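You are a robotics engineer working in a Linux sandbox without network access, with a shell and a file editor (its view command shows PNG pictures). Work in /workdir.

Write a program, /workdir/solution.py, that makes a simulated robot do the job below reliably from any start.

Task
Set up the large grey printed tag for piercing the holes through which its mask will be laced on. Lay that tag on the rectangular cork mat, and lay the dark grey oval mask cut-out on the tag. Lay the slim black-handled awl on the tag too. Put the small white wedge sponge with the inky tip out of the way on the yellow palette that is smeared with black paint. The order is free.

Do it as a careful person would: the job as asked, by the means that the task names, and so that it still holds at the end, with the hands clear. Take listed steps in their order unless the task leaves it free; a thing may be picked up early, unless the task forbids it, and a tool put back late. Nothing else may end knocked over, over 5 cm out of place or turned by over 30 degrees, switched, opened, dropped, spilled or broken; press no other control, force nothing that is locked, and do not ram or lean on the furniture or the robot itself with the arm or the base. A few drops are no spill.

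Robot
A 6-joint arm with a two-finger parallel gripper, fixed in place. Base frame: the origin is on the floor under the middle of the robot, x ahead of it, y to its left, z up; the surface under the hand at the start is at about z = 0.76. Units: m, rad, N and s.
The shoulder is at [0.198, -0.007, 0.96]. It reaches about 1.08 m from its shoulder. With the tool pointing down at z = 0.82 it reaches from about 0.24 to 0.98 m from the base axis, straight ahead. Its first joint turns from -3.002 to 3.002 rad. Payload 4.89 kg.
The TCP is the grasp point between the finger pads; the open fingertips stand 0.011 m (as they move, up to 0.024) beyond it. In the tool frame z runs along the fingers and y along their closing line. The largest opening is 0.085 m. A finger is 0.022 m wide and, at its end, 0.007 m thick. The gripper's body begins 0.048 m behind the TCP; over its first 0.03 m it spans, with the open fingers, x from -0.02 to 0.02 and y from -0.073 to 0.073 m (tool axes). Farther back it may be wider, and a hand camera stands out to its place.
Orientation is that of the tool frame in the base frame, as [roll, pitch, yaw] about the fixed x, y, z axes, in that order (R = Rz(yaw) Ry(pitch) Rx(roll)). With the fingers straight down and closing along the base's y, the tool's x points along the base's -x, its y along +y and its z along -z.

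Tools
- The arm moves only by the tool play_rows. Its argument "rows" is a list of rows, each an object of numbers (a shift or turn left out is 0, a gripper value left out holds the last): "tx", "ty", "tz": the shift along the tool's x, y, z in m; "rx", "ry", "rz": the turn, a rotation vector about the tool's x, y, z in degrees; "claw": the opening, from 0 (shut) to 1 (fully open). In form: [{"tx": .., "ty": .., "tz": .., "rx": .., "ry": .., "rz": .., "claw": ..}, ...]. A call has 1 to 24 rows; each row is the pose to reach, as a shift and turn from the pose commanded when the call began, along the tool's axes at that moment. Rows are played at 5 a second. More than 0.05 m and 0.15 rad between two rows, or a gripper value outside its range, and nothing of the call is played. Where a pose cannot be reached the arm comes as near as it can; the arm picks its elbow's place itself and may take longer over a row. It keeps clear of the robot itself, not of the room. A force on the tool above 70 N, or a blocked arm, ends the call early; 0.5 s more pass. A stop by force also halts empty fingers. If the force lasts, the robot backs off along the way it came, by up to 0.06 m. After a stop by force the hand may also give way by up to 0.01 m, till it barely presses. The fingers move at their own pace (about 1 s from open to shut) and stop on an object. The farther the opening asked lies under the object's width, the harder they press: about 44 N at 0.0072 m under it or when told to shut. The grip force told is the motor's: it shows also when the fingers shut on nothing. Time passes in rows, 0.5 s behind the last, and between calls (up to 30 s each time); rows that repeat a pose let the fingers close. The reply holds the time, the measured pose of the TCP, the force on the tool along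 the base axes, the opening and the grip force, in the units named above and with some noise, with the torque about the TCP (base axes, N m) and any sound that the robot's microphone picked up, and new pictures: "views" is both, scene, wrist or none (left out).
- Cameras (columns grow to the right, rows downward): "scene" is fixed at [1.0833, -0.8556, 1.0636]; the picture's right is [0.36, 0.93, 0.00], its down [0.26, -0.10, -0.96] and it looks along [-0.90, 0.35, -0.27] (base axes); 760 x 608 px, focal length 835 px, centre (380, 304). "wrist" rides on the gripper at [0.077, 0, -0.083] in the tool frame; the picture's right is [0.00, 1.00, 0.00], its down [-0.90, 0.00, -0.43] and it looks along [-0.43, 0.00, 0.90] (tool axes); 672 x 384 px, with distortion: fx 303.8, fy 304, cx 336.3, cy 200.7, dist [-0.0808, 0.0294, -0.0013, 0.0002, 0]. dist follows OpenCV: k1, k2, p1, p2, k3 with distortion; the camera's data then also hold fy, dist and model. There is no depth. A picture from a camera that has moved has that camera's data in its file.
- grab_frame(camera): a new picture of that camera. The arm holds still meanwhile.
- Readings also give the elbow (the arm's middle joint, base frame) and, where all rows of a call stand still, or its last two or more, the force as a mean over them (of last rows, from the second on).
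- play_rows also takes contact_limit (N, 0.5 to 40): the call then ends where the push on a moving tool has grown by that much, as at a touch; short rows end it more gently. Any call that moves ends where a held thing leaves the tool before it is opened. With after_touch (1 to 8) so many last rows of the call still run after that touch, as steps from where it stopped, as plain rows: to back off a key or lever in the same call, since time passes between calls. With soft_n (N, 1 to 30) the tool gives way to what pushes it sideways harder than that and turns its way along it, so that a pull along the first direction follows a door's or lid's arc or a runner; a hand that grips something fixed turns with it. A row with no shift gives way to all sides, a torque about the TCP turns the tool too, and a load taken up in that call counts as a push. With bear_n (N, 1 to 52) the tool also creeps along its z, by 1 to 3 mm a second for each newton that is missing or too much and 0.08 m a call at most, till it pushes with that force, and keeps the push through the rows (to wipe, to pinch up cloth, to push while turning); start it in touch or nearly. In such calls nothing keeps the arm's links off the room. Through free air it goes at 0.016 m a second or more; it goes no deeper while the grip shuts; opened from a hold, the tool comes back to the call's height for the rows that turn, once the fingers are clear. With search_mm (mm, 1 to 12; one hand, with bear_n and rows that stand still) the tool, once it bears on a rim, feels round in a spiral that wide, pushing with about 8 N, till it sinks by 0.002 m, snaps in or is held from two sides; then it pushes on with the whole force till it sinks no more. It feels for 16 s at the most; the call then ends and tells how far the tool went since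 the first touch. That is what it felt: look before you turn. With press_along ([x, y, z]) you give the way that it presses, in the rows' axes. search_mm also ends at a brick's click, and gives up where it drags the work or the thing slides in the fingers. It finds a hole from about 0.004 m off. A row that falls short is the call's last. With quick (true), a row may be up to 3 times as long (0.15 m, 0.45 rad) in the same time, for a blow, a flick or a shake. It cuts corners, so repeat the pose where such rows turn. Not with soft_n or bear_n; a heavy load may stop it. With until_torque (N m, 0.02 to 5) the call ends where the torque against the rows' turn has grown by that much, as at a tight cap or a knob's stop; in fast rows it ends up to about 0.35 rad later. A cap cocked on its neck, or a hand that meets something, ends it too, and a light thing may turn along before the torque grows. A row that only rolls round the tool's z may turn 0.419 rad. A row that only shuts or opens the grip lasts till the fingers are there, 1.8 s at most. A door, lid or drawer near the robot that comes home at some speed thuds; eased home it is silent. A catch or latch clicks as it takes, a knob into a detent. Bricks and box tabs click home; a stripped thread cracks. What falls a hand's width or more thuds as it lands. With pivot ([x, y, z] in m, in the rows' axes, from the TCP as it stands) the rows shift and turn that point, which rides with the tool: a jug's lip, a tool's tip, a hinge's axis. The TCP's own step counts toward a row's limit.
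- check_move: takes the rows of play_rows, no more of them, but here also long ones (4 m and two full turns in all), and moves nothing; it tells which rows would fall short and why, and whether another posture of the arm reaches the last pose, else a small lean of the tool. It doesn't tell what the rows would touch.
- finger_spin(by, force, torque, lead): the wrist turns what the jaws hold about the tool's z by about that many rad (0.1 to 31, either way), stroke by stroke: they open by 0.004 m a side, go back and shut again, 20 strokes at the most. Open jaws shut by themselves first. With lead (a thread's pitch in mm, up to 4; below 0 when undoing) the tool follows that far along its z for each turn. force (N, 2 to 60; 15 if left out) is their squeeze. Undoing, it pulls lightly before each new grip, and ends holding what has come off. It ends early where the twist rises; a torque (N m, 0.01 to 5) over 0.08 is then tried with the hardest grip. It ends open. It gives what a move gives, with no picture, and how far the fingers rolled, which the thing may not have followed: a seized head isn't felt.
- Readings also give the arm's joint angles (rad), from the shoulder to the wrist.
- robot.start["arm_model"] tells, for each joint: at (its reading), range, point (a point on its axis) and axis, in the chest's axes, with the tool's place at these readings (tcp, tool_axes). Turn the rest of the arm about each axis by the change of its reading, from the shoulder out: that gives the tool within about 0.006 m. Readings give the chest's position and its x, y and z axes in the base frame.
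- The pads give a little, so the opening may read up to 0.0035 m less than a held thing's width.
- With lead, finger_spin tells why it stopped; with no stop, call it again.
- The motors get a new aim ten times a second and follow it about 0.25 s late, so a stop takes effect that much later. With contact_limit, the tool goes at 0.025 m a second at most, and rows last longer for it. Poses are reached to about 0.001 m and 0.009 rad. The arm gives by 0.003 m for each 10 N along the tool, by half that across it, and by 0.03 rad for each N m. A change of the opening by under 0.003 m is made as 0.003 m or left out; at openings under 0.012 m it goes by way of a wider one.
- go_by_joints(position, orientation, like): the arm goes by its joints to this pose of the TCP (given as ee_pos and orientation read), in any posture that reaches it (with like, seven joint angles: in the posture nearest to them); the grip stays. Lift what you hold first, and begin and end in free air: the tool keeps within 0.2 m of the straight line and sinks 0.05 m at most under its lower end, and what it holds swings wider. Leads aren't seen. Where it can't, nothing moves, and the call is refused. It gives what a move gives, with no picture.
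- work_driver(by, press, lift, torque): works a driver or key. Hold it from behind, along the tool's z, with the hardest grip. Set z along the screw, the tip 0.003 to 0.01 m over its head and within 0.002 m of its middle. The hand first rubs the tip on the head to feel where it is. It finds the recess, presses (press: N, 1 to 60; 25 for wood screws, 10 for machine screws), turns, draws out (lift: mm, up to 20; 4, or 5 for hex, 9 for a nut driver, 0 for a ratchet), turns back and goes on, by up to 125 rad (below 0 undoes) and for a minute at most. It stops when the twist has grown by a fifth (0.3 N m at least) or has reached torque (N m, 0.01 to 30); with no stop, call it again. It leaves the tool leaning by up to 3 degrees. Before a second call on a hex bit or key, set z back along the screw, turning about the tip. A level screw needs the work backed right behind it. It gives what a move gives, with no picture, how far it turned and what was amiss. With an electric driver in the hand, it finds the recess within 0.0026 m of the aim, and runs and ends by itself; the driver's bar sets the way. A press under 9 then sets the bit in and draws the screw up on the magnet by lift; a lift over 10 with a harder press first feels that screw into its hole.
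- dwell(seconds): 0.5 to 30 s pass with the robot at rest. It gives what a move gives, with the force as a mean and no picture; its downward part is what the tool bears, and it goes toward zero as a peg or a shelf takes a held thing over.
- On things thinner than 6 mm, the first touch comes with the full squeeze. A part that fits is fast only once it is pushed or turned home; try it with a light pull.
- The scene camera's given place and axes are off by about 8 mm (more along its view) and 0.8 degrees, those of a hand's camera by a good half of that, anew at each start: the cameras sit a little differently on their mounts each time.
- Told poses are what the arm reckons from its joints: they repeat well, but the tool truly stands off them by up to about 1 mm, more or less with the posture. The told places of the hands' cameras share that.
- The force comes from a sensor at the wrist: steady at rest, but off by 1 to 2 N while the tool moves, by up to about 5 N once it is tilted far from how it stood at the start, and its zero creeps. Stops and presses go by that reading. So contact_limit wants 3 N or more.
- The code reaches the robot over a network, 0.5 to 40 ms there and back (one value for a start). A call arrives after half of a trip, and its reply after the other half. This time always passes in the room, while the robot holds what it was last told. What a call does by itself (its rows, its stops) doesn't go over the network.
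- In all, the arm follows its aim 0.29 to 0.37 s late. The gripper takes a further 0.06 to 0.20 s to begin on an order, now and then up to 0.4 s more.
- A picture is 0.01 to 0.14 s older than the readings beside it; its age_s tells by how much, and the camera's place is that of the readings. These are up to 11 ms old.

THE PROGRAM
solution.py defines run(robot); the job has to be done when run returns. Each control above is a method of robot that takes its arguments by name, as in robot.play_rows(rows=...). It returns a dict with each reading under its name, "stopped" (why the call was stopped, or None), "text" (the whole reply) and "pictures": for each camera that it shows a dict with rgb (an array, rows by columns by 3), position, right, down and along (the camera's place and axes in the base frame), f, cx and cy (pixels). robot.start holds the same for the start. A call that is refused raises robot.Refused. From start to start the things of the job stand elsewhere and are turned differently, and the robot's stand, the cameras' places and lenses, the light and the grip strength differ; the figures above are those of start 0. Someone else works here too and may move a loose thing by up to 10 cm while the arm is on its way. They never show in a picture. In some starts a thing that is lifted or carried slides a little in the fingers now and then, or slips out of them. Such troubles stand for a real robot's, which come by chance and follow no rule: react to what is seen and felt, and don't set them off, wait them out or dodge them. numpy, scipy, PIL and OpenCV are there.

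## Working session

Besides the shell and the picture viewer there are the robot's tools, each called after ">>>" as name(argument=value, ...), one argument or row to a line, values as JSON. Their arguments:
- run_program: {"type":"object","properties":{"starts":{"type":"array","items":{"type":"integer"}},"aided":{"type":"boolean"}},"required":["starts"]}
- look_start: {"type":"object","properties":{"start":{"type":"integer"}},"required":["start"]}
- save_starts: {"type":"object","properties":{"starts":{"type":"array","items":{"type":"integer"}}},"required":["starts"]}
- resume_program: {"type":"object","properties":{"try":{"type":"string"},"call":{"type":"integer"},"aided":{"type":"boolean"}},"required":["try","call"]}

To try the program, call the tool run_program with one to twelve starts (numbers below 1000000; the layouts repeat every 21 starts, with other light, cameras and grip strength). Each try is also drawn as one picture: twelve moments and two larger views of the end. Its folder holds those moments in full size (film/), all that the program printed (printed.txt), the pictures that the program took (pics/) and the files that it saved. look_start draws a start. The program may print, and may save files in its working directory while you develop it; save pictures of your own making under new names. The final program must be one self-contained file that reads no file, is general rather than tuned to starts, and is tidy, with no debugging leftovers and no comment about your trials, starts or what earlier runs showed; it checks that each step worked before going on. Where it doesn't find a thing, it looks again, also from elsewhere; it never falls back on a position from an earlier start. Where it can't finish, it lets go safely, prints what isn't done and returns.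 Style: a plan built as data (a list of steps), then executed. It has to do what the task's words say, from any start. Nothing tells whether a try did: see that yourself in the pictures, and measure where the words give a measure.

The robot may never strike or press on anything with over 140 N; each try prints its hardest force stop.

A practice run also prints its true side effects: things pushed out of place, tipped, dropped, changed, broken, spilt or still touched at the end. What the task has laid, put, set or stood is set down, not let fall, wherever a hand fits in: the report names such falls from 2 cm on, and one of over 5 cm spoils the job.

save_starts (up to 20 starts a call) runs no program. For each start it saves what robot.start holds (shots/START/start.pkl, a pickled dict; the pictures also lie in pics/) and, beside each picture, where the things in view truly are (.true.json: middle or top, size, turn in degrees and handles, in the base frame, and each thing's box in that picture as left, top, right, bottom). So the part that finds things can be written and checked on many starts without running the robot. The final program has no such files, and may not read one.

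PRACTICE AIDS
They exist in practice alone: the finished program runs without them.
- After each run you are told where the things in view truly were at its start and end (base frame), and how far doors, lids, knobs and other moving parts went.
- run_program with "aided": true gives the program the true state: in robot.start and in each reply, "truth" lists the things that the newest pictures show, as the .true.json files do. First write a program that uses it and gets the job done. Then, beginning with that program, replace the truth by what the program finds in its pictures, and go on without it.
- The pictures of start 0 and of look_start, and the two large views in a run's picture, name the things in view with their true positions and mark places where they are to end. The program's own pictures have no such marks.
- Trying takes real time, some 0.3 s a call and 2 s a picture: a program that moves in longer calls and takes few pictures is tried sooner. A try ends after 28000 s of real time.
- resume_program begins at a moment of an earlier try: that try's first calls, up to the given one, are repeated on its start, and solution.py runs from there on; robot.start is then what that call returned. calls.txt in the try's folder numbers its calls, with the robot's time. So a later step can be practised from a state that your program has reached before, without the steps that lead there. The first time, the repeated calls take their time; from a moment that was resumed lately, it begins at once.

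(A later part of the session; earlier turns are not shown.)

```bash
cd /workdir; cat dev/p0.py dev/p1.py
```

```text
"""Set up the printed tag for piercing.

The tag goes onto the cork mat, the mask and the awl onto the tag, and the
sponge onto the palette.  Everything is found in the wrist camera's pictures.
Thin cards are taken by their faces where they overhang their support.
"""
import contextlib
import functools
import itertools
from dataclasses import dataclass

import cv2
import numpy as np
from scipy import ndimage
from scipy.optimize import least_squares
from scipy.spatial.transform import Rotation

UP = np.array([0.0, 0.0, 1.0])
TABLE_GUESS = 0.76       # refined by touch
FULL_OPENING = 0.085
CAMERA_AT = np.array([0.077, 0.0, -0.083])


class Trouble(Exception):
    """A step did not work out; the message says what was seen or felt."""


class Slip(Trouble):
    """What was under or between the fingers has left them."""


# ---------------------------------------------------------------- geometry

def heading(angle):
    return np.array([np.cos(angle), np.sin(angle), 0.0])


def bearing(vector):
    return float(np.arctan2(vector[1], vector[0]))


def wrap(angle, period=2 * np.pi):
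    return (angle + period / 2) % period - period / 2


def turn(rotation_vector):
    return Rotation.from_rotvec(rotation_vector).as_matrix()


def turn_between(first, second):
    """Rotation vector from one orientation to another, in the first one's axes."""
    return Rotation.from_matrix(first.T @ second).as_rotvec()


def at_height(point, z):
    return np.array([point[0], point[1], z])


def gap(first, second):
    """Horizontal distance."""
    return float(np.hypot(first[0] - second[0], first[1] - second[1]))


# ------------------------------------------------------------------ camera

@dataclass
class Grid:
    """A level square of pixels in the base frame, seen from above."""
    centre: np.ndarray
    half: float
    pitch: float

    @property
    def size(self):
        return 2 * int(round(self.half / self.pitch)) + 1

    def world(self, col, row):
        col, row = np.asarray(col, float) - self.size // 2, np.asarray(row, float) - self.size // 2
        return self.centre + self.pitch * np.stack([col, -row, 0 * col], -1)

    def pixel(self, points):
        offset = (np.asarray(points) - self.centre) / self.pitch
        return np.stack([offset[..., 0], -offset[..., 1]], -1) + self.size // 2

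    def stencil(self, *polygons, margin=0.0):
        """Which pixels lie inside the convex hull of one of the polygons, or within the margin of it."""
        inside = np.zeros((self.size, self.size), np.uint8)
        for polygon in polygons:
            cv2.fillConvexPoly(inside, cv2.convexHull(np.rint(self.pixel(polygon)).astype(np.int32)), 1)
        return cv2.dilate(inside, disc(margin / self.pitch)) > 0

    def points(self, chosen, every=1):
        """The places of the chosen pixels, in every so many rows and columns."""
        return self.world(*(every * np.array(np.nonzero(chosen[::every, ::every].T))))


class View:
    """A wrist picture without distortion.  `mount` is the shared correction of the camera's place."""
    LENS = np.array([[380.0, 0, 470], [0, 380, 280], [0, 0, 1]])
    SIZE = (940, 540)

    def __init__(self, picture, mount, opening):
        self.mount = mount
        self.told_at = np.asarray(picture["position"])
        self.told_axes = np.column_stack([picture[key] for key in ("right", "down", "along")])
        fx, fy = picture["f"], picture.get("fy", picture["f"])
        lens = np.array([[fx, 0, picture["cx"]], [0, fy, picture["cy"]], [0, 0, 1]])
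        maps = cv2.initUndistortRectifyMap(lens, np.asarray(picture.get("dist", np.zeros(5))), None,
                                           self.LENS, self.SIZE, cv2.CV_32FC1)
        rgb = np.ascontiguousarray(picture["rgb"], np.uint8)
        self.rgb = cv2.remap(rgb, *maps, cv2.INTER_CUBIC, borderMode=cv2.BORDER_REPLICATE)
        inside = cv2.remap(np.ones(rgb.shape[:2], np.uint8), *maps, cv2.INTER_NEAREST)
        x, y = np.meshgrid(*[(np.arange(n) - self.LENS[k, 2]) / self.LENS[k, k] for k, n in enumerate(self.SIZE)])
        beside_finger = np.abs(x) - 0.31 * opening / FULL_OPENING
        finger_line = np.interp(beside_finger, [-0.04, 0, 0.21, 0.49], [0.7, 0, 0, 0.23])
        self.clear = inside * (y < finger_line + np.interp(opening, [0.04, FULL_OPENING], [0.06, 0.13]))

    def pose(self, mount=None):
        mount = self.mount if mount is None else mount
        return self.told_at + self.told_axes @ mount[:3], self.told_axes @ turn(mount[3:6])

    def slopes(self, points):
        """Picture coordinates of points at focal length one."""
        origin, axes = self.pose()
        local = (points - origin) @ axes
        return local[..., :2] / np.maximum(local[..., 2:], 1e-3)

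    def hits(self, slopes, z, mount=None):
        """Where the rays with these slopes meet the level z."""
        origin, axes = self.pose(mount)
        rays = np.column_stack([slopes, np.ones(len(slopes))]) @ axes.T
        return origin + rays * ((z - origin[2]) / rays[:, 2:])

    def sample(self, image, points):
        """The values of a picture-sized image where these points show."""
        where = (self.slopes(points) * self.LENS[0, 0] + self.LENS[:2, 2]).astype(np.float32)
        return cv2.remap(image, where.reshape(1, -1, 2), None, cv2.INTER_NEAREST).reshape(points.shape[:-1])

    def shows(self, place):
        """Whether a thing at that place is wholly in sight, and seen steeply enough to be measured."""
        origin = self.pose()[0]
        in_sight = self.sample(self.clear, place.world(trace(place.thing.outline * 1.06, 0.01)[0])).all()
        return bool(in_sight) and gap(origin, place.at) < 0.65 * (origin[2] - place.at[2])

    def slid(self, place, z):
        """The place at height z that looks the same from here."""
        origin = self.pose()[0] - UP * place.thing.rise
        return place.moved((origin - place.at) * (z - place.at[2]) / (origin[2] - place.at[2]))

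    def warp(self, grid):
        """The homography from a grid's pixels to the picture's."""
        origin, axes = self.pose()
        plane = np.column_stack([[grid.pitch, 0, 0], [0, -grid.pitch, 0], grid.world(0, 0) - origin])
        return self.LENS @ axes.T @ plane

    def level(self, grid, image=None):
        """The picture as it falls on a grid, and which pixels are in sight."""
        warp, size, inverse = self.warp(grid), (grid.size, grid.size), cv2.WARP_INVERSE_MAP
        image = cv2.warpPerspective(self.rgb if image is None else image, warp, size,
                                    flags=inverse | cv2.INTER_LINEAR, borderMode=cv2.BORDER_REPLICATE)
        return image.astype(np.float32), cv2.warpPerspective(self.clear, warp, size, flags=inverse) > 0


def median(layers):
    """The median of levelled pictures where they are in sight, and where any of them is."""
    count = sum(seen.astype(int) for _, seen in layers)[..., None]
    stack = np.sort([np.where(seen[..., None], image, np.inf) for image, seen in layers], axis=0)
    low, high = (np.take_along_axis(stack, index[None], 0)[0] for index in (np.maximum(count - 1, 0) // 2, count // 2))
    return np.where(count > 0, (low + high) / 2, 0).astype(np.float32), count[..., 0] > 0


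def blur(image, sigma):
    return cv2.GaussianBlur(image, (0, 0), sigma)


def ramp(value, zero, one):
    return np.clip((value - zero) / (one - zero), 0, 1)


def brightness(rgb):
    """Log brightness, whose differences do not depend on the light."""
    return np.log(rgb.mean(-1, dtype=np.float32) + 12)


def disc(radius):
    return cv2.getStructuringElement(cv2.MORPH_ELLIPSE, (2 * int(radius) + 1,) * 2)


def shrink(mask, radius):
    return cv2.erode(mask.astype(np.uint8), disc(radius)) > 0


def calibrate(views, centre):
    """The camera's offset on its mount, from marks on the table around the centre that several views show."""
    grid = Grid(centre, 0.42, 0.00125)
    layers = []
    for view in views:
        rgb, seen = view.level(grid)
        light = brightness(rgb)
        detail = np.clip(128 + 300 * (blur(light, 0.8) - blur(light, 6)), 0, 255).astype(np.uint8)
        layers.append((view, detail, shrink(seen, 12)))
    pairs = []
    for (a, first, seen_a), (b, second, seen_b) in itertools.combinations(layers, 2):
        corners = cv2.goodFeaturesToTrack(first, 120, 0.03, 12, mask=(seen_a & seen_b).astype(np.uint8), blockSize=9)
        if corners is None:
            continue
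        there, ok, _ = cv2.calcOpticalFlowPyrLK(first, second, corners, None, maxLevel=2)
        back = cv2.calcOpticalFlowPyrLK(second, first, there, None, maxLevel=2)[0]
        good = (ok[:, 0] > 0) & (np.abs(back - corners).max((1, 2)) < 0.3) & (np.abs(there - corners).max((1, 2)) < 16)
        if good.sum() >= 5:
            pairs.append((a, a.slopes(grid.world(*corners[good, 0].T)), b, b.slopes(grid.world(*there[good, 0].T))))

    def misfit(x):
        errors = [(a.hits(u, centre[2], x) - b.hits(v, centre[2], x))[:, :2].ravel() for a, u, b, v in pairs]
        return np.concatenate(errors + [0.05 * x])

    x = np.zeros(6)
    for scale in (0.003, 0.001, 0.0005):
        x = least_squares(misfit, x, loss="cauchy", f_scale=scale, x_scale=0.005).x
    return x


def raised_contours(views, grid):
    """Each view's contours, without those that lie flat on the grid's plane."""
    details = []
    for view in views:
        logs = np.log(view.rgb + np.float32(12))
        tones = np.dstack([logs.mean(2), 1.5 * (logs[..., 0] - logs[..., 1])])
        details.append(np.tanh((blur(tones, 1.3) - blur(tones, 3.5)) / 0.04))
    flat = median([view.level(grid, detail) for view, detail in zip(views, details)])[0]
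    for view, own in zip(views, details):
        shared = cv2.warpPerspective(flat, view.warp(grid), view.SIZE)
        both, first, second = (blur((a * b).sum(2), 2.5) for a, b in ((own, shared), (own, own), (shared, shared)))
        yield own * ramp(both / (np.sqrt(first * second) + 0.02), 0.75, 0.45)[..., None]


def relief(views, grid):
    """Heights above the grid at which the views' contours agree; zero where they tell nothing."""
    details = list(raised_contours(views, Grid(grid.centre, grid.half + 0.15, grid.pitch)))
    heights = np.arange(0, 0.15, 0.003)
    scores = []
    for height in heights:
        plane = Grid(grid.centre + UP * height, grid.half, grid.pitch)
        total = power = count = 0
        for view, detail in zip(views, details):
            layer, seen = view.level(plane, detail)
            layer *= seen[..., None]
            total, power, count = total + layer, power + layer * layer, count + seen.astype(np.float32)
        agreement = blur((total * total - power).sum(2) / np.maximum(count * (count - 1), 6), 2)
        score = agreement / (blur(power.sum(2) / np.maximum(count, 1), 2) + 0.05)
        scores.append(score - 0.5 / np.sqrt(np.maximum(count * (count - 1), 1)))
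    scores = np.array(scores)
    best = scores.max(0)
    found = np.where(best > 0.24, heights[(scores >= best - 0.03).argmax(0)], 0)
    patches = ndimage.label(found > 0.013)[0]
    return found * (np.bincount(patches.ravel())[patches] >= 14)


def likeness(views, region, grid, slack=0):
    """Correlation of two views inside a polygon, give or take some pixels; None if they share too little of it."""
    inside = grid.stencil(region, margin=0.005)
    layers = [view.level(grid) for view in views]
    shared = inside & shrink(layers[0][1] & layers[1][1], 0.006 / grid.pitch)
    if shared.sum() < 0.2 * inside.sum():
        return None
    first, second = (blur(light, 1) - blur(light, 4) for light in (brightness(rgb) for rgb, _ in layers))
    shifts = itertools.product(range(-slack, slack + 1), repeat=2)
    return max(float(np.corrcoef(first[shared], np.roll(second, shift, (0, 1))[shared])[0, 1]) for shift in shifts)
```

```bash
cd /workdir; cat dev/p2.py dev/p3.py
```

```text
# ---------------------------------------------------------- finding things

def box(length, width, middle=0.0):
    """Corners of a rectangle in a thing's own axes (x along its length)."""
    return np.array([[1, 1], [-1, 1], [-1, -1], [1, -1]]) * [length / 2, width / 2] + [middle, 0]


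def oval(length, width):
    angle = np.linspace(0, 2 * np.pi, 36, endpoint=False)
    return np.column_stack([np.cos(angle) * length / 2, np.sin(angle) * width / 2])


def mirrored(half_in_mm):
    half = np.array(half_in_mm) / 1000
    return np.vstack([half, half[-2:0:-1] * [1, -1]])


def trace(polygon, step=0.0007):
    """Points along a polygon's sides, and the side's direction at each."""
    points, angles = [], []
    for a, b in zip(polygon, np.roll(polygon, -1, 0)):
        count = int(np.linalg.norm(b - a) / step) + 1
        points.append(a + np.outer((np.arange(count) + 0.5) / count, b - a))
        angles.append(np.full(count, bearing(b - a)))
    return np.vstack(points), np.concatenate(angles)


def cues(views, grid):
    """Maps of what tells the things apart, as the median of the views on a grid."""
    rgb, seen = median([view.level(grid) for view in views])
    seen = shrink(seen, 1)
    mm = 0.001 / grid.pitch
    logs = np.log(rgb + 12)
    light = brightness(rgb)
    red, yellow = (blur(logs[..., k] - logs[..., k + 1], mm) for k in (0, 1))
    white = blur(cv2.dilate(blur(light, 2 * mm), np.ones((int(80 * mm),) * 2)), 15 * mm)
    sigma = max(0.8 * mm, 0.7)
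    slopes = [np.gradient(blur(channel, sigma) * sigma) for channel in (light, 1.5 * red, yellow)]
    xx, xy, yy = (sum(s[i] * s[j] for s in slopes) for i, j in ((1, 1), (1, 0), (0, 0)))
    maps = {"light": light, "shade": white - light, "dark": ramp(white - light, 0.6, 1.1),
            "grey": ramp(yellow, 0.45, 0.25), "ochre": ramp(yellow, 0.35, 0.55) * ramp(red, 0.75, 0.55),
            "yellow": ramp(yellow - np.abs(red), 0.08, 0.25) * ramp(yellow, 0.2, 0.35) * ramp(white - light, 1.3, 1.0),
            "busy": ramp(blur(np.abs(blur(light, sigma) - blur(light, 2.5 * mm + 0.7)), 1.5 * mm), 0.012, 0.04)}
    maps["fine"] = blur(light, 0.8 * mm) - blur(light, 3 * mm)
    maps["fine power"] = maps["fine"] ** 2
    maps["black"] = maps["dark"] * (np.abs(red) < 0.25)
    for name, floor in (("edge", 0.03), ("faint edge", 0.01)):
        maps[name + " cos"], maps[name + " sin"] = np.array([yy - xx, 2 * xy]) / (xx + yy + floor ** 2)
    return {name: (layer * seen).astype(np.float32) for name, layer in maps.items()} | {"seen": seen.astype(np.float32)}


class Probe:
    """Means of the cues over shapes turned by one yaw, for every place on the grid at once."""

    def __init__(self, maps, pitch, yaw):
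        self.maps, self.yaw = maps, yaw
        self.to_pixels = np.array([[np.cos(yaw), -np.sin(yaw)], [-np.sin(yaw), -np.cos(yaw)]]) / pitch

    def area(self, cue, polygon):
        corners = polygon @ self.to_pixels
        reach = int(np.abs(corners).max()) + 2
        fine = np.zeros((4 * (2 * reach + 1),) * 2, np.uint8)
        cv2.fillPoly(fine, [np.rint((corners + reach) * 4 + 1.5).astype(np.int32)], 255)
        kernel = cv2.resize(fine, None, fx=0.25, fy=0.25, interpolation=cv2.INTER_AREA).astype(np.float32)
        return self.spread(cue, kernel / kernel.sum())

    def line(self, cue, *polygons):
        points = np.vstack([trace(polygon)[0] for polygon in polygons])
        return self.spread(cue, self.splat(points, np.ones(len(points))))

    def edge(self, polygon, cue="edge"):
        """Near one where contours run along the polygon's sides."""
        points, angles = trace(polygon)
        doubled = 2 * (angles + self.yaw)
        return np.maximum(self.spread(cue + " cos", self.splat(points, np.cos(doubled)))
                          + self.spread(cue + " sin", self.splat(points, np.sin(doubled))), 0)

    def framed(self, polygon, cue="edge"):
        """Like edge, but low where one of the sides is missing."""
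        sides = [self.edge(np.array(ends), cue) for ends in zip(polygon, np.roll(polygon, -1, 0))]
        return np.prod(np.add(sides, 0.02), axis=0) ** (1 / len(sides))

    def splat(self, points, weights):
        pixels = points @ self.to_pixels
        reach = int(np.abs(pixels).max()) + 2
        kernel = np.zeros((2 * reach + 1,) * 2, np.float32)
        for corner in itertools.product((0, 1), repeat=2):
            near = np.floor(pixels).astype(int) + corner
            np.add.at(kernel, (near[:, 1] + reach, near[:, 0] + reach), weights * np.prod(1 - np.abs(pixels - near), 1))
        return kernel / len(points)

    def spread(self, cue, kernel):
        return cv2.filter2D(self.maps[cue], -1, kernel, borderType=cv2.BORDER_CONSTANT)


def looks_like_tag(probe):
    """A grey rectangle full of print."""
    face = box(TAG.length - 0.01, TAG.width - 0.01)
    grey, busy = probe.area("grey", face), probe.area("busy", face)
    return probe.framed(TAG.outline) * ramp(grey, 0.2, 0.6) * ramp(busy, 0.2, 0.5)


def looks_like_mat(probe):
    """A rectangle with a margin of cork."""
    margin = probe.line("ochre", box(MAT.length - 0.012, MAT.width - 0.012))
    return probe.framed(MAT.outline, "faint edge") * ramp(margin, 0.2, 0.7)


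def looks_like_palette(probe):
    """A yellow oval with dark paint in its middle."""
    rim, paint = probe.line("yellow", PALETTE.outline * 0.9), probe.area("dark", PALETTE.outline * 0.7)
    return probe.edge(PALETTE.outline) ** 0.5 * ramp(rim, 0.08, 0.45) * ramp(paint, 0.2, 0.5)


def looks_like_mask(probe):
    """The white lines of its print, in relation to all the fine detail there."""
    face = oval(0.068, 0.034)
    lines = probe.line("fine", *MASK_PRINT) - probe.area("fine", face)
    return ramp(lines / np.sqrt(probe.area("fine power", face) + 0.003), 0.2, 1.1)


def looks_like_awl(probe):
    """A black bar with a white butt behind it, and a ferrule and a needle ahead; its middle is the handle's."""
    handle, butt, ferrule = box(0.102, 0.009), box(0.020, 0.008, -0.0655), box(0.004, 0.006, 0.0555)
    black = probe.area("light", handle)
    ends = ramp(probe.area("light", butt) - black, 0.3, 1.0) * ramp(probe.area("light", ferrule) - black, 0.1, 0.9)
    tips = probe.edge(box(0.036, 0.002, 0.0765), "faint edge") + probe.edge(box(0.025, 0.012, -0.0655), "faint edge")
    sides = probe.edge(box(HANDLE_LENGTH, AWL.width))
    return ramp(probe.area("dark", handle), 0.45, 0.8) * ends * (0.7 * sides + 0.2 * tips)


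def looks_like_sponge(probe):
    """Plain white with an inky end.  In a glare its outline is lost, and the lone bar of fading ink has to tell."""
    body, ink = box(0.028, 0.018, -0.006), box(0.007, 0.020, 0.021)
    inky = ramp(probe.area("light", body) - probe.area("light", ink), 0.3, 0.9)
    white = ramp(probe.area("shade", body), 0.6, 0.2) * ramp(probe.area("grey", body), 0.3, 0.8)
    plain = ramp(probe.area("busy", body * 0.7), 0.8, 0.3)
    lone = ramp(probe.line("dark", box(0.030, 0.044, 0.022)), 0.3, 0.1)
    bar = ramp(probe.framed(box(0.009, 0.025, 0.0215)), 0.15, 0.45)
    inner, outer = (probe.area("light", box(0.003, 0.018, along)) for along in (0.0185, 0.0235))
    tip = lone * bar * ramp(inner - outer, 0, 0.4) * probe.edge(SPONGE.outline, "faint edge")
    return inky * white * plain * np.maximum(probe.framed(SPONGE.outline, "faint edge"), 0.48 * np.tanh(5 * tip))


@dataclass(frozen=True, eq=False)
class Thing:
    """A thing of the job: its shape, and the judge that scores how well a spot in the pictures resembles it."""
    name: str
    outline: np.ndarray
    thickness: float
    rise: float          # height of its visible outline over what it lies on
    period: float        # turn after which it looks the same
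    judge: object
    least_score: float

    @property
    def length(self):
        return float(np.ptp(self.outline[:, 0]))

    @property
    def width(self):
        return float(np.ptp(self.outline[:, 1]))

    @property
    def radius(self):
        return float(np.linalg.norm(self.outline, axis=1).max())


HANDLE_LENGTH = 0.105
MASK_SHAPE = mirrored([(38, 0), (34, 7), (26, 13.5), (16, 17.5), (2, 19), (-1, 23.5), (-8, 25.5), (-14, 23.5),
                       (-17, 18), (-25, 14.5), (-33, 8), (-38, 0)])
MASK_PRINT = [mirrored(half) for half in (
    [(-36.5, 0), (-30.5, 7), (-16, 12.5), (2, 13.3), (-2.3, 8.5), (-2.7, 2), (-15, 2), (-18.5, 4.3), (-20.5, 0)],
    [(-0.5, 0), (6, 6), (6.3, 13.3), (27.5, 8), (25, 0)],
    [(9.5, 0), (15, 6), (22, 6.3), (17.5, 0)],
    [(-29.5, 0), (-26, 5.3), (-24.7, 0)])]
TAG = Thing("tag", box(0.171, 0.088), 0.001, 0.001, np.pi, looks_like_tag, 0.45)
MAT = Thing("mat", box(0.200, 0.114), 0.008, 0.008, np.pi, looks_like_mat, 0.6)
PALETTE = Thing("palette", oval(0.124, 0.078), 0.009, 0.005, np.pi, looks_like_palette, 0.3)
MASK = Thing("mask", MASK_SHAPE, 0.001, 0.001, 2 * np.pi, looks_like_mask, 0.4)
AWL = Thing("awl", box(0.19, 0.014), 0.014, 0.007, 2 * np.pi, looks_like_awl, 0.5)
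SPONGE = Thing("sponge", box(0.048, 0.025), 0.018, 0.011, 2 * np.pi, looks_like_sponge, 0.38)


@dataclass
class Place:
    """Where a thing lies: its middle at the height of its underside, and its yaw."""
    thing: Thing
    at: np.ndarray
    yaw: float
    score: float = 0.0

    def world(self, points):
        points = np.asarray(points)
        return self.at + points[..., :1] * heading(self.yaw) + points[..., 1:2] * heading(self.yaw + np.pi / 2)

    def own(self, points):
        return (np.asarray(points) - self.at) @ np.column_stack([heading(self.yaw), heading(self.yaw + np.pi / 2)])

    @property
    def outline(self):
        return self.world(self.thing.outline)

    @property
    def top(self):
        return self.at[2] + self.thing.thickness

    def filled(self, step=0.008):
        """Points all over the underside."""
        rim = trace(self.thing.outline, step)[0]
        return self.world(np.vstack([rim * scale for scale in np.arange(1, 0, -2 * step / self.thing.width)]))

    def moved(self, shift):
        return Place(self.thing, self.at + shift, self.yaw, self.score)

    def distance(self, other):
        """How differently both lie: the shift of the middle, or half the swing of the ends if that is more."""
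        return max(gap(self.at, other.at), abs(wrap(self.yaw - other.yaw, np.pi)) * self.thing.radius / 2)

    def depth(self, points):
        """How far points lie inside the outline; negative outside."""
        contour, points = (self.thing.outline * 1000).astype(np.float32), self.own(np.atleast_2d(points)) * 1000
        return np.array([cv2.pointPolygonTest(contour, tuple(point), True) for point in points]) / 1000


def best_place(thing, views, centre, reach, pitch, yaws):
    """The best fit of a thing that lies within reach of the centre, and at its height."""
    grid = Grid(centre + UP * thing.rise, reach + thing.radius + 0.02, pitch)
    maps = cues(views, grid)
    within = np.hypot(*np.ogrid[[slice(-(grid.size // 2), grid.size // 2 + 1)] * 2]) * pitch <= reach
    if EXCL is not None: within = within & (np.linalg.norm((grid.world(*np.meshgrid(*[np.arange(grid.size)]*2))-EXCL)[...,:2],axis=-1)>0.03)  #DEV
    best = Place(thing, centre, yaws[0])
    for yaw in yaws:
        scores = thing.judge(Probe(maps, pitch, yaw)) * within
        row, col = np.unravel_index(scores.argmax(), scores.shape)
        if scores[row, col] > best.score:
            best = Place(thing, at_height(grid.world(col, row), centre[2]), yaw, float(scores[row, col]))
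    return best


def find(thing, views, centre, reach):
    """Search coarsely around the centre and at its height, then finely around the best fit."""
    pitch = 0.002 if reach > 0.2 or thing.width > 0.06 else 0.0015
    step = min(0.007 / thing.radius, 0.17)
    if thing is MASK:
        pitch, step = 0.7 * pitch, 0.07
    rough = best_place(thing, views, centre, reach, pitch, np.arange(0, thing.period, step))
    yaws = rough.yaw + np.add.outer(np.arange(0, thing.period, np.pi), np.linspace(-step, step, 9)).ravel()
    return best_place(thing, views, rough.at, 0.005, 0.0008, yaws)

# --------------------------------------------------------------------- arm

JOINT_SPARE = np.array([0.04, 0.15, 0.27, 0.15, 0.15, 0.15])
MAST_ANGLE = -1.85       # turned farther than this, the first joint brings the arm against the robot's mast
PLATE_REACH, PLATE_DEPTH = 0.3, 0.085    # a wrist this near and this far under the shoulder meets the base plate


@dataclass
class Pose:
    """The TCP's place, the tool's axes and the opening of the fingers."""
    at: np.ndarray
    axes: np.ndarray
    opening: float

    def moved(self, shift):
        return Pose(self.at + shift, self.axes, self.opening)

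    def opened(self, opening):
        return Pose(self.at, self.axes, opening)

    def world(self, points):
        return self.at + points @ self.axes.T

    def is_near(self, other, distance, angle):
        shift, rotation = self.at - other.at, turn_between(self.axes, other.axes)
        return np.linalg.norm(shift) < distance and np.linalg.norm(rotation) < angle


def downward(yaw):
    """Fingers straight down, the camera on the side that yaw points to."""
    return np.column_stack([heading(yaw), heading(yaw - np.pi / 2), -UP])


def slanted(yaw, pitch, side):
    """One finger over the other, pointing along yaw and down by pitch; side +1 has the camera on the left."""
    x, z = side * heading(yaw + np.pi / 2), heading(yaw) * np.cos(pitch) - UP * np.sin(pitch)
    return np.column_stack([x, np.cross(z, x), z])


def finger_reach(opening):
    """How far the fingertips stand beyond the TCP; they swing on links."""
    return np.sqrt(0.0575 ** 2 - (0.037 - (FULL_OPENING - opening) / 2) ** 2) - 0.033


def hand_balls(opening):
    """The hand as balls (x, y, z, radius) in the tool frame."""
    half, tip = opening / 2, finger_reach(opening)
    finger = [(x, half + 0.004, tip - back, 0.005) for x in (-0.006, 0.006) for back in (0.005, 0.015, 0.025)]
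    finger += [(0, half + 0.011, tip - 0.04, 0.014), (0, 0.6 * half + 0.03, tip - 0.065, 0.017),
               (0, 0.056, -0.068, 0.018)]
    balls = finger + [(x, -y, z, r) for x, y, z, r in finger]
    balls += [(0, 0, -0.085, 0.04), (0, 0, -0.125, 0.042), (0, 0, -0.17, 0.042)]
    balls += [(0.08, 0, -0.094, 0.024), (0.05, 0, -0.108, 0.012)]
    balls += [(-0.046, 0, -0.085, 0.019), (-0.046, 0, -0.103, 0.019)]
    return np.array(balls)


class Chain:
    """The arm's kinematics, from the model that the robot gives."""

    def __init__(self, start):
        model = start["arm_model"]
        chest, chest_axes = np.array(start["chest position"]), np.array(start["chest axes"])
        real = [k for k, axis in enumerate(model["axis"]) if np.any(axis)]
        self.real, self.home = real, np.array(model["at"])[real]
        self.low, self.high = np.array(model["range"])[real].T
        self.low[0] = max(self.low[0], MAST_ANGLE)
        self.points = chest + np.array(model["point"])[real] @ chest_axes
        self.axes = np.array(model["axis"])[real] @ chest_axes
        self.axes /= np.linalg.norm(self.axes, axis=1, keepdims=True)
        self.tcp = chest + np.array(model["tcp"]) @ chest_axes
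        self.tool = Rotation.from_euler("xyz", start["orientation"]).as_matrix()
        self.base = at_height(self.points[0], 0)

    def forward(self, angles):
        """The TCP, the tool's axes, and each joint's point and axis."""
        rotation, shift, points, axes = np.eye(3), np.zeros(3), [], []
        for step, point, axis in zip(turn(self.axes * (angles - self.home)[:, None]), self.points, self.axes):
            points.append(rotation @ point + shift)
            axes.append(rotation @ axis)
            rotation = rotation @ step
            shift = points[-1] - rotation @ point
        return rotation @ self.tcp + shift, rotation @ self.tool, np.array(points), np.array(axes)

    def solve(self, pose, spare=0.0):
        """Joint angles in the start's posture that are within their ranges by spare, or None."""
        angles = self.home.copy()
        angles[0] += wrap(bearing(pose.at - self.base) - bearing(self.tcp - self.base))
        axes = self.forward(angles)[1]
        angles[5] += turn_between(axes, pose.axes)[2]
        for _ in range(30):
            tcp, axes, points, joint_axes = self.forward(angles)
            error = np.concatenate([pose.at - tcp, axes @ turn_between(axes, pose.axes)])
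            if np.abs(error).max() < 1e-4:
                angles[5] = wrap(angles[5])
                in_range = np.all((angles > self.low + spare) & (angles < self.high - spare))
                on_plate = gap(points[3], self.base) < PLATE_REACH and points[3, 2] < points[0, 2] - PLATE_DEPTH
                return angles if in_range and not on_plate else None
            jacobian = np.vstack([np.cross(joint_axes, tcp - points).T, joint_axes.T])
            change = np.linalg.solve(jacobian.T @ jacobian + 1e-5 * np.eye(6), jacobian.T @ error)
            angles += change * min(1.0, 0.4 / np.abs(change).max())
            angles[2] = max(angles[2], 0.02)
        return None

    def reaches(self, *poses):
        return all(self.solve(pose, JOINT_SPARE) is not None for pose in poses)

    def wrist_balls(self, angles):
        points = self.forward(angles)[2]
        return np.column_stack([points[3:5], [0.065, 0.065]])


class Arm:
    """Moves the tool through poses given in the base frame."""

    def __init__(self, robot):
        self.robot = robot
        self.chain = Chain(robot.start)
        self.reading = robot.start
        self.aim = self.pose
        self.blocked = []

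    @property
    def pose(self):
        axes = Rotation.from_euler("xyz", self.reading["orientation"]).as_matrix()
        return Pose(np.array(self.reading["ee_pos"]), axes, min(self.reading["opening"], FULL_OPENING))

    @property
    def angles(self):
        return np.array(self.reading["joint angles"])[self.chain.real]

    def raised(self, pose, floor):
        """The pose lifted toward the floor as far as the arm reaches, and its joint angles."""
        for rise in np.linspace(max(floor - pose.at[2], 0), 0, 6):
            angles = self.chain.solve(pose.moved(UP * rise), JOINT_SPARE / 2)
            if angles is not None:
                return pose.moved(UP * rise), angles
        return pose, self.angles

    def settle(self):
        """Reckon further moves from where the tool really is."""
        self.aim = self.pose.opened(self.aim.opening)

    def steps(self, way, stride, swing):
        poses, last = [], self.aim
        for pose in way:
            rotation = turn_between(last.axes, pose.axes)
            count = int(max(np.linalg.norm(pose.at - last.at) / stride, np.linalg.norm(rotation) / swing)) + 1
            for part in np.arange(1, count + 1) / count:
                poses.append(Pose(last.at + (pose.at - last.at) * part, last.axes @ turn(rotation * part),
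                                  last.opening + (pose.opening - last.opening) * part))
            last = pose
        return poses

    def row(self, pose):
        shift = (pose.at - self.aim.at) @ self.aim.axes
        rotation = np.degrees(turn_between(self.aim.axes, pose.axes))
        values = (*shift, *rotation, np.clip(pose.opening / FULL_OPENING, 0, 1))
        return dict(zip(("tx", "ty", "tz", "rx", "ry", "rz", "claw"), map(float, values)))

    def play(self, way, stride=0.04, swing=0.13, **options):
        """Go through the poses; returns why the robot stopped early, or None."""
        poses = self.steps(way, stride, swing)
        for first in range(0, len(poses), 24):
            part = poses[first:first + 24]
            self.reading = self.robot.play_rows(rows=[self.row(pose) for pose in part], **options)
            self.aim = part[-1]
            stopped = self.reading["stopped"]
            if not stopped and not self.pose.is_near(self.aim, 0.01, 0.08):
                stopped = "the arm fell short"
            if stopped:
                self.settle()
                return stopped
        return None

    def move(self, *way, **options):
        """Like play, but an early stop is trouble."""
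        stopped = self.play(way, **options)
        if stopped and "left the tool" in stopped:
            raise Slip(stopped)
        if stopped:
            self.blocked.append(self.pose)
            raise Trouble(stopped)

    def leave_mast(self):
        """Turn the first joint into the range that is planned with."""
        angles = self.angles
        if angles[0] < self.chain.low[0] + JOINT_SPARE[0]:
            angles[0] = self.chain.low[0] + 2 * JOINT_SPARE[0]
            self.move(Pose(*self.chain.forward(angles)[:2], self.aim.opening))

    def set_opening(self, opening):
        self.move(*[self.aim.opened(opening)] * 3)
```

```bash
cd /workdir; cat dev/p4.py dev/p5.py
```

```text
# ------------------------------------------------------------------- bench

def hairlines(light):
    """Long, straight and faintly dark lines, such as the rim of a clear film."""
    ridge, found = np.clip(blur(light, 1.3) - blur(light, 0.6), -0.01, 0.01), False
    for angle in np.radians(np.arange(0, 180, 6)):
        ends = np.rint(16 * (15 + np.outer([-14, 14], heading(angle)[:2]))).astype(np.int32)
        kernel = cv2.polylines(np.zeros((31, 31), np.uint8), [ends], False, 255, 1, cv2.LINE_AA, 4)
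        found |= cv2.filter2D(ridge, -1, kernel / kernel.sum()) > 0.0035
    return found


class Bench:
    """The table's top and edge, what stands on it, and where the job's things were last seen."""

    def __init__(self, views, centre):
        self.table = centre[2]
        self.grid = Grid(centre, 0.54, 0.002)
        self.places = {}
        maps = cues(views, self.grid)
        white = np.percentile(maps["light"][maps["seen"] > 0], 90)
        dark = cv2.morphologyEx((blur(maps["light"], 1) < white - 1.0).astype(np.uint8), cv2.MORPH_OPEN, disc(15))
        patches = ndimage.label(dark)[0]
        floor = patches == 1 + np.bincount(patches.ravel())[1:].argmax()
        self.insets = (ndimage.distance_transform_edt(~floor) - ndimage.distance_transform_edt(floor)) * self.grid.pitch
        self.heights = relief(views, self.grid) * (self.insets > 0.012)
        light, paint = maps["light"], cv2.dilate(shrink(maps["dark"] > 0.5, 5).astype(np.uint8), disc(17))
        contrast = blur(np.abs(blur(light, 0.6) - blur(light, 1.6)), 0.8)
        self.contours = contrast > 0.0125
        on_paper = maps["grey"] > 0.1
        marks = np.maximum(contrast > np.where(on_paper, 0.0125, 0.04), 0.01 * (hairlines(light) & on_paper))
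        self.strewn = marks * ((self.insets > 0.015) & (paint == 0))
        self.gather()

    def gather(self):
        """The tops of what stands on the table as points, and a map of what lies flat on it: not specks or paint."""
        tops = cv2.dilate(self.heights, np.ones((2, 2)))[::2, ::2]
        rows, cols = np.nonzero(tops > 0.013)
        self.clutter = self.grid.world(2 * cols - 0.5, 2 * rows - 0.5) + UP * tops[rows, cols, None]
        patches = ndimage.label(cv2.dilate(np.uint8(self.strewn > 0), disc(1)), np.ones((3, 3)))[0]
        large = (self.strewn > 0) & (np.bincount(patches.ravel(), self.strewn.ravel())[patches] > 350)
        self.litter = cv2.dilate(cv2.morphologyEx(large.astype(np.float32), cv2.MORPH_CLOSE, disc(20)), disc(3))
        self.perils = blur(self.litter + 2 * cv2.dilate(np.float32(self.heights > 0.007), disc(10)), 6)

    def read(self, layer, points):
        col, row = np.moveaxis(self.grid.pixel(points), -1, 0)
        return ndimage.map_coordinates(layer, [np.atleast_1d(row), np.atleast_1d(col)], order=1, mode="nearest")

    def inset(self, points):
        """How far points lie inside the table's edge; negative beyond it."""
        return self.read(self.insets, points)

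    def take_out(self, place):
        """Remove a thing of the job from the maps; what holds it up stays under its middle."""
        covered = self.grid.stencil(place.outline, margin=0.014)
        self.heights[covered & (self.heights < place.top - self.table + 0.015)] = 0
        self.strewn[covered] = 0
        if self.is_raised(place):
            middle = np.rint(self.grid.pixel(place.at)).astype(int)
            cv2.circle(self.heights, tuple(map(int, middle)), 7, place.at[2] - self.table, -1)
        self.gather()

    def is_raised(self, place):
        return place.at[2] > self.table + 0.02

    def supports(self, thing):
        """The places of the things that this one may lie on."""
        under = {TAG: [MAT], MASK: [TAG, MAT], AWL: [TAG, MAT], SPONGE: [PALETTE, TAG, MAT]}.get(thing, [])
        return [self.places[other] for other in under if other in self.places]

    def level(self, thing, point):
        """The height of what a thing lies on at that point."""
        return max([self.table] + [place.top for place in self.supports(thing) if place.depth(point)[0] > 0])

    def taken(self, points, *ignored):
        """Which of the points on the table are covered by something."""
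        covered = (self.read(self.litter, points) > 0.5) | (self.read(self.heights, points) > 0.007)
        for thing, place in self.places.items():
            if thing not in ignored:
                covered |= place.depth(points) > -0.004
        return covered

    def hazards(self, place):
        """What it costs to slide a card from this place over each pixel; film clings to a card that touches it."""
        others = [other.outline for thing, other in self.places.items()
                  if thing in (MAT, PALETTE, TAG) and thing is not place.thing]
        bumps = (self.heights > 0.007) | self.grid.stencil(*others)
        return (0.025 * blur(self.litter, 4) + 0.05 * bumps) * ~self.grid.stencil(place.outline, margin=0.002)

    def brinks(self, place):
        """Places where a card overhangs the edge yet stays put: straight along its axes, or anywhere with a twist.

        Yields the effort of getting there, the place, and the margin that the fingers are to keep from the table.
        """
        keep = min(0.018, 0.13 * place.thing.length)
        lengths = np.arange(0.005, 0.5, 0.005)
        for direction in place.yaw + np.arange(4) * np.pi / 2:
            insets = self.inset(place.at + np.outer(lengths, heading(direction)))
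            for length, inset in zip(lengths[:(insets < keep).argmax()], insets):
                if inset < keep + 0.018:
                    yield 5 * length, place.moved(heading(direction) * length), 0.012 if inset > keep + 0.005 else 0.006
        points = self.grid.points(np.abs(self.insets - keep - 0.003) < self.grid.pitch / 2)
        points = points[np.unique(np.rint(points / 0.03), axis=0, return_index=True)[1]]
        for point, twist in itertools.product(points, np.radians(np.arange(-80, 81, 20))):
            if gap(point, place.at) < 0.5:
                brink = Place(place.thing, at_height(point, place.at[2]), place.yaw + twist)
                yield 1 + 5 * gap(point, place.at) + abs(twist), brink, 0.006

    def obstacles(self, *ignored):
        loose = [place.filled() + UP * thing.thickness for thing, place in self.places.items()
                 if thing not in ignored and place.top > self.table + 0.012]
        return np.vstack([self.clutter] + loose)

    def over_table(self, balls):
        """The least room between the balls and the table."""
        return float(np.min(np.hypot(np.maximum(balls[:, 2] - self.table, 0),
                                     np.maximum(-self.inset(balls[:, :3]), 0)) - balls[:, 3]))

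    def raised_spots(self):
        """Middles of level patches above the table."""
        for height in np.arange(0.012, 0.1, 0.003):
            patches, count = ndimage.label(np.abs(self.heights - height) < 0.002)
            for index in np.nonzero(np.bincount(patches.ravel())[1:] > 60)[0] + 1:
                row, col = ndimage.center_of_mass(patches == index)
                yield self.grid.world(col, row) + UP * height

    def search(self, thing, views):
        """The best fit of a thing anywhere on the table."""
        regions = [(self.grid.centre, 0.46)]
        regions += [(at_height(under.at, under.top), under.thing.radius) for under in self.supports(thing)]
        if thing is MASK:
            regions += [(spot - UP * lower, 0.03) for spot in self.raised_spots() for lower in (0, 0.002)]
        fits = [find(thing, views, centre, reach) for centre, reach in regions]
        return max(fits, key=lambda place: place.score)


def room(balls, tops):
    """The least room between balls and upright pins with these tops; 5 cm at the most."""
    low, high = (balls[:, :3] - balls[:, 3:] - 0.05).min(0), (balls[:, :3] + balls[:, 3:] + 0.05).max(0)
    tops = tops[np.all(tops > low, 1) & np.all(tops[:, :2] < high[:2], 1)]
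    if not len(tops):
        return 0.05
    offsets = balls[:, None, :3] - tops
    offsets[..., 2] = np.maximum(offsets[..., 2], 0)
    return float(min(0.05, (np.linalg.norm(offsets, axis=2).min(1) - balls[:, 3]).min()))


def balls_at(pose, load=None):
    """The hand's balls, and those of what it holds, in the base frame."""
    balls = hand_balls(pose.opening) if load is None else np.vstack([hand_balls(pose.opening), load])
    return np.column_stack([pose.world(balls[:, :3]), balls[:, 3]])

# ------------------------------------------------------------------- grips

def placed(pose, place):
    """A pose given in a thing's own axes, for the thing at that place."""
    spin = turn(UP * place.yaw)
    return Pose(place.at + spin @ pose.at, spin @ pose.axes, pose.opening)


def leaning(yaw, roll, tilt):
    return downward(yaw) @ turn(np.radians([roll, tilt, 0]))


def standing(point, axes, openings, floor):
    """The pose whose axis runs through the point and whose fingertips come down to the floor at these openings."""
    lowest = min((axes @ [x, y * (opening / 2 + 0.007), finger_reach(opening)])[2]
                 for x in (-0.011, 0.011) for y in (-1, 1) for opening in openings)
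    return Pose(point + axes[:, 2] * (floor - lowest - point[2]) / axes[2, 2], axes, openings[0])


@dataclass
class Pinch:
    """A grip from above across a thick thing; poses are in the thing's own axes."""
    thing: Thing
    pose: Pose
    shut: float
    release: float
    cost: float

    @property
    def carrying(self):
        return self.pose.opened(self.shut)

    def load(self):
        """The thing as balls in the tool frame, a quarter longer in case it slides in the fingers."""
        radius = self.thing.thickness / 2
        scale = [1.25 - radius / self.thing.length, 1 - radius / self.thing.width, 1]
        middle = Place(self.thing, UP * radius, 0).filled() * scale
        return np.column_stack([(middle - self.pose.at) @ self.pose.axes, np.full(len(middle), radius)])

    def taking(self):
        return [self.pose.moved(UP * 0.07), self.pose.moved(UP * 0.03), self.pose]

    def laying(self):
        return [self.pose.opened(self.release).moved(UP * rise) for rise in (0.06, 0.03, 0)]


def wedge_overlap(pose):
    """How far, on average, the higher fingertip reaches down the side of the sponge, which tapers from its inky end."""
    tips = [[x, side * pose.opening / 2, finger_reach(pose.opening)] for side in (-1, 1) for x in (-0.009, 0, 0.009)]
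    along, _, height = pose.world(np.array(tips)).T
    top = np.interp(along / SPONGE.length, [-0.5, 0.5], [0.003, SPONGE.thickness])
    return np.maximum(top - height, 0).reshape(2, 3).mean(1).min()


def pinches(thing):
    """The grips on the awl or the sponge, upright and leaning.  A sponge that is squeezed hard clings to a pad."""
    along, wide, shut, release = {AWL: (0.0, 0.03, 0.0, 0.022), SPONGE: (0.006, 0.042, 0.0195, 0.038)}[thing]
    for yaw, roll, tilt in itertools.product((0, np.pi), (0, 4, -4, 8, -8, 12, -12), (0, 12, -12, 18, -18, 24, -24)):
        pose = standing(np.array([along, 0, 0.007]), leaning(yaw, roll, tilt), (wide, shut or thing.width), 0.0015)
        shallow = max(0.007 - wedge_overlap(pose.opened(shut)), 0) if thing is SPONGE else 0
        if shallow < 0.003:
            yield Pinch(thing, pose, shut, release, 0.0003 * abs(roll) + 0.0002 * abs(tilt) + 3 * shallow)


class Bite:
    """A grip by the faces of a card, at a rim that overhangs; poses are in the card's own axes."""
    SCOOP_PITCH, LAY_PITCH, LEAVE_PITCH = np.radians([35, 42, 62])
    WIDE, DEPTH = 0.028, 0.017
    shut = 0.0

    def __init__(self, thing, yaw, aside, side):
        self.thing, self.yaw, self.aside, self.side = thing, yaw, aside, side
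        self.ahead, self.left = heading(yaw), heading(yaw + np.pi / 2)
        rim = trace(thing.outline)[0]
        along, across = rim @ self.ahead[:2], rim @ self.left[:2]
        near = along[np.abs(across - aside) < 0.011].min()
        self.rim, self.span = self.ahead * near + self.left * aside, along.max() - near
        self.cost = 0.05 * abs(aside) + 0.01 * abs(np.sin(2 * yaw))

    def under(self, point, pitch, opening, depth):
        """The pose with this point on the lower pad, depth behind its tip."""
        axes = slanted(self.yaw, pitch, self.side)
        normal = self.ahead * np.sin(pitch) + UP * np.cos(pitch)
        return Pose(point + axes[:, 2] * (depth - finger_reach(opening)) + normal * opening / 2, axes, opening)

    def tipped(self, angle, span=None):
        """Where the rim is when the card is tipped up about a line span ahead of it."""
        return self.rim + (span or self.span) * (self.ahead * (1 - np.cos(angle)) + UP * np.sin(angle))

    @property
    def carrying(self):
        return self.under(self.tipped(self.LAY_PITCH), self.LAY_PITCH, 0, self.DEPTH - 0.001)

    def load(self):
        points = Place(self.thing, -self.rim, 0).filled(0.012)
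        ahead = points @ self.ahead + finger_reach(0) - self.DEPTH
        return np.column_stack([self.side * points @ self.left, 0 * ahead, ahead, np.full(len(ahead), 0.002)])

    def taking(self):
        pose = self.under(self.rim, self.SCOOP_PITCH, self.WIDE, self.DEPTH)
        beside = pose.moved(-self.ahead * 0.027)
        return [beside.moved(UP * 0.08), beside, pose]

    def shutting(self, on_post):
        """Shut and tip the card up.  On a narrow post it is tipped as the fingers close, so that the post stays."""
        pitch = self.SCOOP_PITCH
        if on_post:
            stages = [(4, 0.024), (8, 0.02), (12, 0.016), (16, 0.012), (28, 0), (35, 0)]
            return [self.under(self.tipped(np.radians(angle), 0.68 * self.span), pitch, opening, self.DEPTH)
                    for angle, opening in stages]
        angles = np.linspace(min(self.WIDE / 2 / self.span, pitch), pitch, 4)[1:]
        return [self.taking()[-1].opened(0)] * 3 + [self.under(self.tipped(a), pitch, 0, self.DEPTH) for a in angles]

    def letting_down(self):
        """With the far edge down and the fingers open: lower the rim, then slip the finger out from under it."""
        pitch, depth = self.LAY_PITCH, self.DEPTH - 0.001
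        lowest = np.arcsin(min((depth * np.sin(pitch) + 0.007 * np.cos(pitch) + 0.002) / self.span, 0.6))
        way = [self.under(self.tipped(angle), pitch, self.WIDE, depth)
               for angle in np.linspace(max(pitch - self.WIDE / 2 / self.span, lowest), lowest, 8)]
        tip = self.tipped(lowest) + way[0].axes[:, 2] * depth
        way += [self.under(tip, angle, self.WIDE, 0) for angle in np.linspace(pitch, self.LEAVE_PITCH, 7)]
        return way + [way[-1].moved(-self.ahead * 0.025)]

    def laying(self):
        way = self.letting_down()
        return [self.carrying.moved(UP * 0.03), way[0], way[7], way[-1], way[-1].moved(UP * 0.06)]

    def aimed(self, goal):
        """Where to aim: a card creeps ahead as it is let down, and turns if it is held off its middle."""
        creep = heading(goal.yaw + self.yaw) * 0.04 * self.span
        return Place(self.thing, goal.at - creep, goal.yaw + 2.3 * self.aside)


def bites(thing):
    """A card is taken square to its sides; the oval mask also aslant."""
    for yaw, side in itertools.product(np.radians(np.arange(0, 360, 22.5 if thing is MASK else 90)), (-1, 1)):
        breadth = np.ptp(thing.outline @ heading(yaw + np.pi / 2)[:2])
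        outmost = breadth / 2 - min(0.02, breadth / 6)
        for aside in (0, outmost, -outmost, 0.75 * outmost, -0.75 * outmost):
            yield Bite(thing, yaw, aside, side)


def slide(place, end, bow):
    """A card's places on its way to the end, bowed to one side; in stretches of 13 cm at the most."""
    line, twist = end.at - place.at, end.yaw - place.yaw
    count = int(max(np.linalg.norm(line) + abs(bow), 0.13 * abs(twist)) / 0.13) + 1
    aside = heading(bearing(line) + np.pi / 2) * bow
    way = [Place(place.thing, place.at + line * part + aside * np.sin(np.pi * part), place.yaw + twist * part)
           for part in np.linspace(0, 1, 3 * count + 1)]
    return [way[first:first + 4] for first in range(0, 3 * count, 3)]


def routes(place, end):
    """A card's ways to the end as (extra effort, stretches): straight, bowed, or with a sidestep at first."""
    for bow in (0, 0.04, -0.04, 0.08, -0.08):
        yield 25 * abs(bow), slide(place, end, bow)
    for length, direction in itertools.product((0.03, 0.06, 0.1), np.radians(np.arange(0, 360, 30))):
        aside = place.moved(heading(direction) * length)
        yield 1.5 + 5 * length, slide(place, aside, 0) + slide(aside, end, 0)


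def misfit(card, support):
    """How far a card's corners are from where they would be in the middle of its support, in line with it."""
    return float(np.hypot(gap(card.at, support.at), card.thing.radius * wrap(card.yaw - support.yaw, np.pi)))


def shove(card, support, start, direction):
    """The fingertips' front goes from the start until it would meet the support, and turns the card as it pushes it.

    Yields the length of the push and the card's place.
    """
    ahead, tips = heading(direction), Place(card.thing, start, direction)
    front, footprint = (tips.world(trace(shape, 0.005)[0]) for shape in (box(0, 0.026), box(0.022, 0.026, -0.011)))
    for length in np.arange(0, 0.1, 0.002):
        if support.depth(footprint + ahead * length).max() > -0.001:
            return
        depths = card.depth(front + ahead * length)
        lever, step = (front[depths.argmax()] + ahead * length - card.at) * [1, 1, 0], ahead * max(depths.max(), 0)
        twist = np.cross(lever, step)[2] / (lever @ lever + (0.75 * card.thing.radius) ** 2)
        card = Place(card.thing, card.at + step - twist * np.cross(UP, lever), card.yaw + twist)
        yield length, card


def shoves(card, support):
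    """The pushes that bring a card farther onto its support, best first: (misfit left, start, direction, length)."""
    found, overlap = [], min(support.depth(card.filled()).max(), 0.02)
    for point, side in zip(*trace(box(card.thing.length + 0.026, card.thing.width + 0.026), 0.012)):
        for direction in card.yaw + side + np.radians([90, 70, 110]):
            way = shove(card, support, card.world(point), direction)
            left, length, end = min(((misfit(end, support), length, end) for length, end in way), default=(1, 0, card))
            if left < misfit(card, support) - 0.001 and support.depth(end.filled()).max() > overlap - 0.005:
                found.append((left, card.world(point), direction, length))
    return sorted(found, key=lambda entry: entry[0])


# ------------------------------------------------------------------- goals

def on_paint(worker):
    """Places for the sponge on the palette's paint, clear of what else lies there; each with its cost."""
    palette = worker.bench.places[PALETTE]
    grid = Grid(palette.at + UP * PALETTE.rise, PALETTE.radius, 0.002)
    maps = cues([worker.seen_in[PALETTE]], grid)
    points = grid.points(maps["black"] > 0.5)
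    paint = points[palette.depth(points) > 0.004]
    middle = at_height(paint.mean(0) if len(paint) > 50 else palette.at, palette.top)
    for shift, yaw in itertools.product((0, 0.008, -0.008, 0.016, -0.016), np.radians(np.arange(0, 360, 20))):
        yield (0.15 * abs(shift) + 0.008 * abs(np.sin(yaw)),
               Place(SPONGE, middle + heading(palette.yaw) * shift, palette.yaw + yaw))


def square_on_mat(worker):
    """Places for the tag on the mat's middle, with their sides in line."""
    mat = worker.bench.places[MAT]
    for along, yaw in itertools.product((0, 0.008, -0.008), (0, np.pi)):
        yield 0.6 * abs(along), Place(TAG, at_height(mat.world([along, 0]), mat.top), mat.yaw + yaw)


def on_far_half(worker):
    """Places for the mask that leave the near strip of the tag to the awl."""
    tag = worker.bench.places[TAG]
    away = heading(tag.yaw + np.pi / 2)
    away *= np.sign(away @ (tag.at - worker.arm.chain.base))
    for along, yaw in itertools.product((0, 0.025, -0.025), np.radians(np.arange(0, 360, 15))):
        breadth = np.abs(MASK.outline @ [np.sin(yaw), np.cos(yaw)]).max()
        shift = heading(tag.yaw) * along + away * max(TAG.width / 2 - breadth - 0.005, 0)
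        yield 0.05 * abs(along) + 0.5 * breadth, Place(MASK, at_height(tag.at + shift, tag.top), tag.yaw + yaw)


def beside_mask(worker):
    """Places for the awl along the tag, between the mask and the tag's rim."""
    tag, mask = worker.bench.places[TAG], worker.bench.places.get(MASK)
    for aside, yaw in itertools.product(np.arange(-0.032, 0.033, 0.002), (0, np.pi)):
        spare = TAG.width / 2 - abs(aside)
        if mask is not None and tag.depth(mask.at)[0] > -0.03:
            across = tag.own(mask.outline)[:, 1]
            spare = min(spare, max(aside - across.max(), across.min() - aside) - 0.003)
        yield 0.02 - spare, Place(AWL, at_height(tag.world([0, aside]), tag.top), tag.yaw + yaw)


def out_of_the_way(bench, place, keep_clear):
    """Bare places on the table near a thing that has to make way."""
    steps = np.arange(-0.24, 0.241, 0.03)
    others = [other.filled() for thing, other in bench.places.items() if thing is not place.thing]
    others = np.vstack([keep_clear] + others)
    for x, y, yaw in itertools.product(steps, steps, np.radians([0, 35, -35, 70, -70])):
        spot = Place(place.thing, at_height(place.at + [x, y, 0], bench.table), place.yaw + yaw)
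        points = spot.filled(0.012)
        if bench.inset(points).min() > 0.025 and bench.read(bench.heights, points).max() < 0.005:
            if room(np.column_stack([points, np.zeros(len(points))]), others + UP) > 0.035:
                yield 0.04 * np.hypot(x, y) + 0.002 * abs(yaw) + 0.06 * bench.read(bench.perils, points).mean(), spot
```

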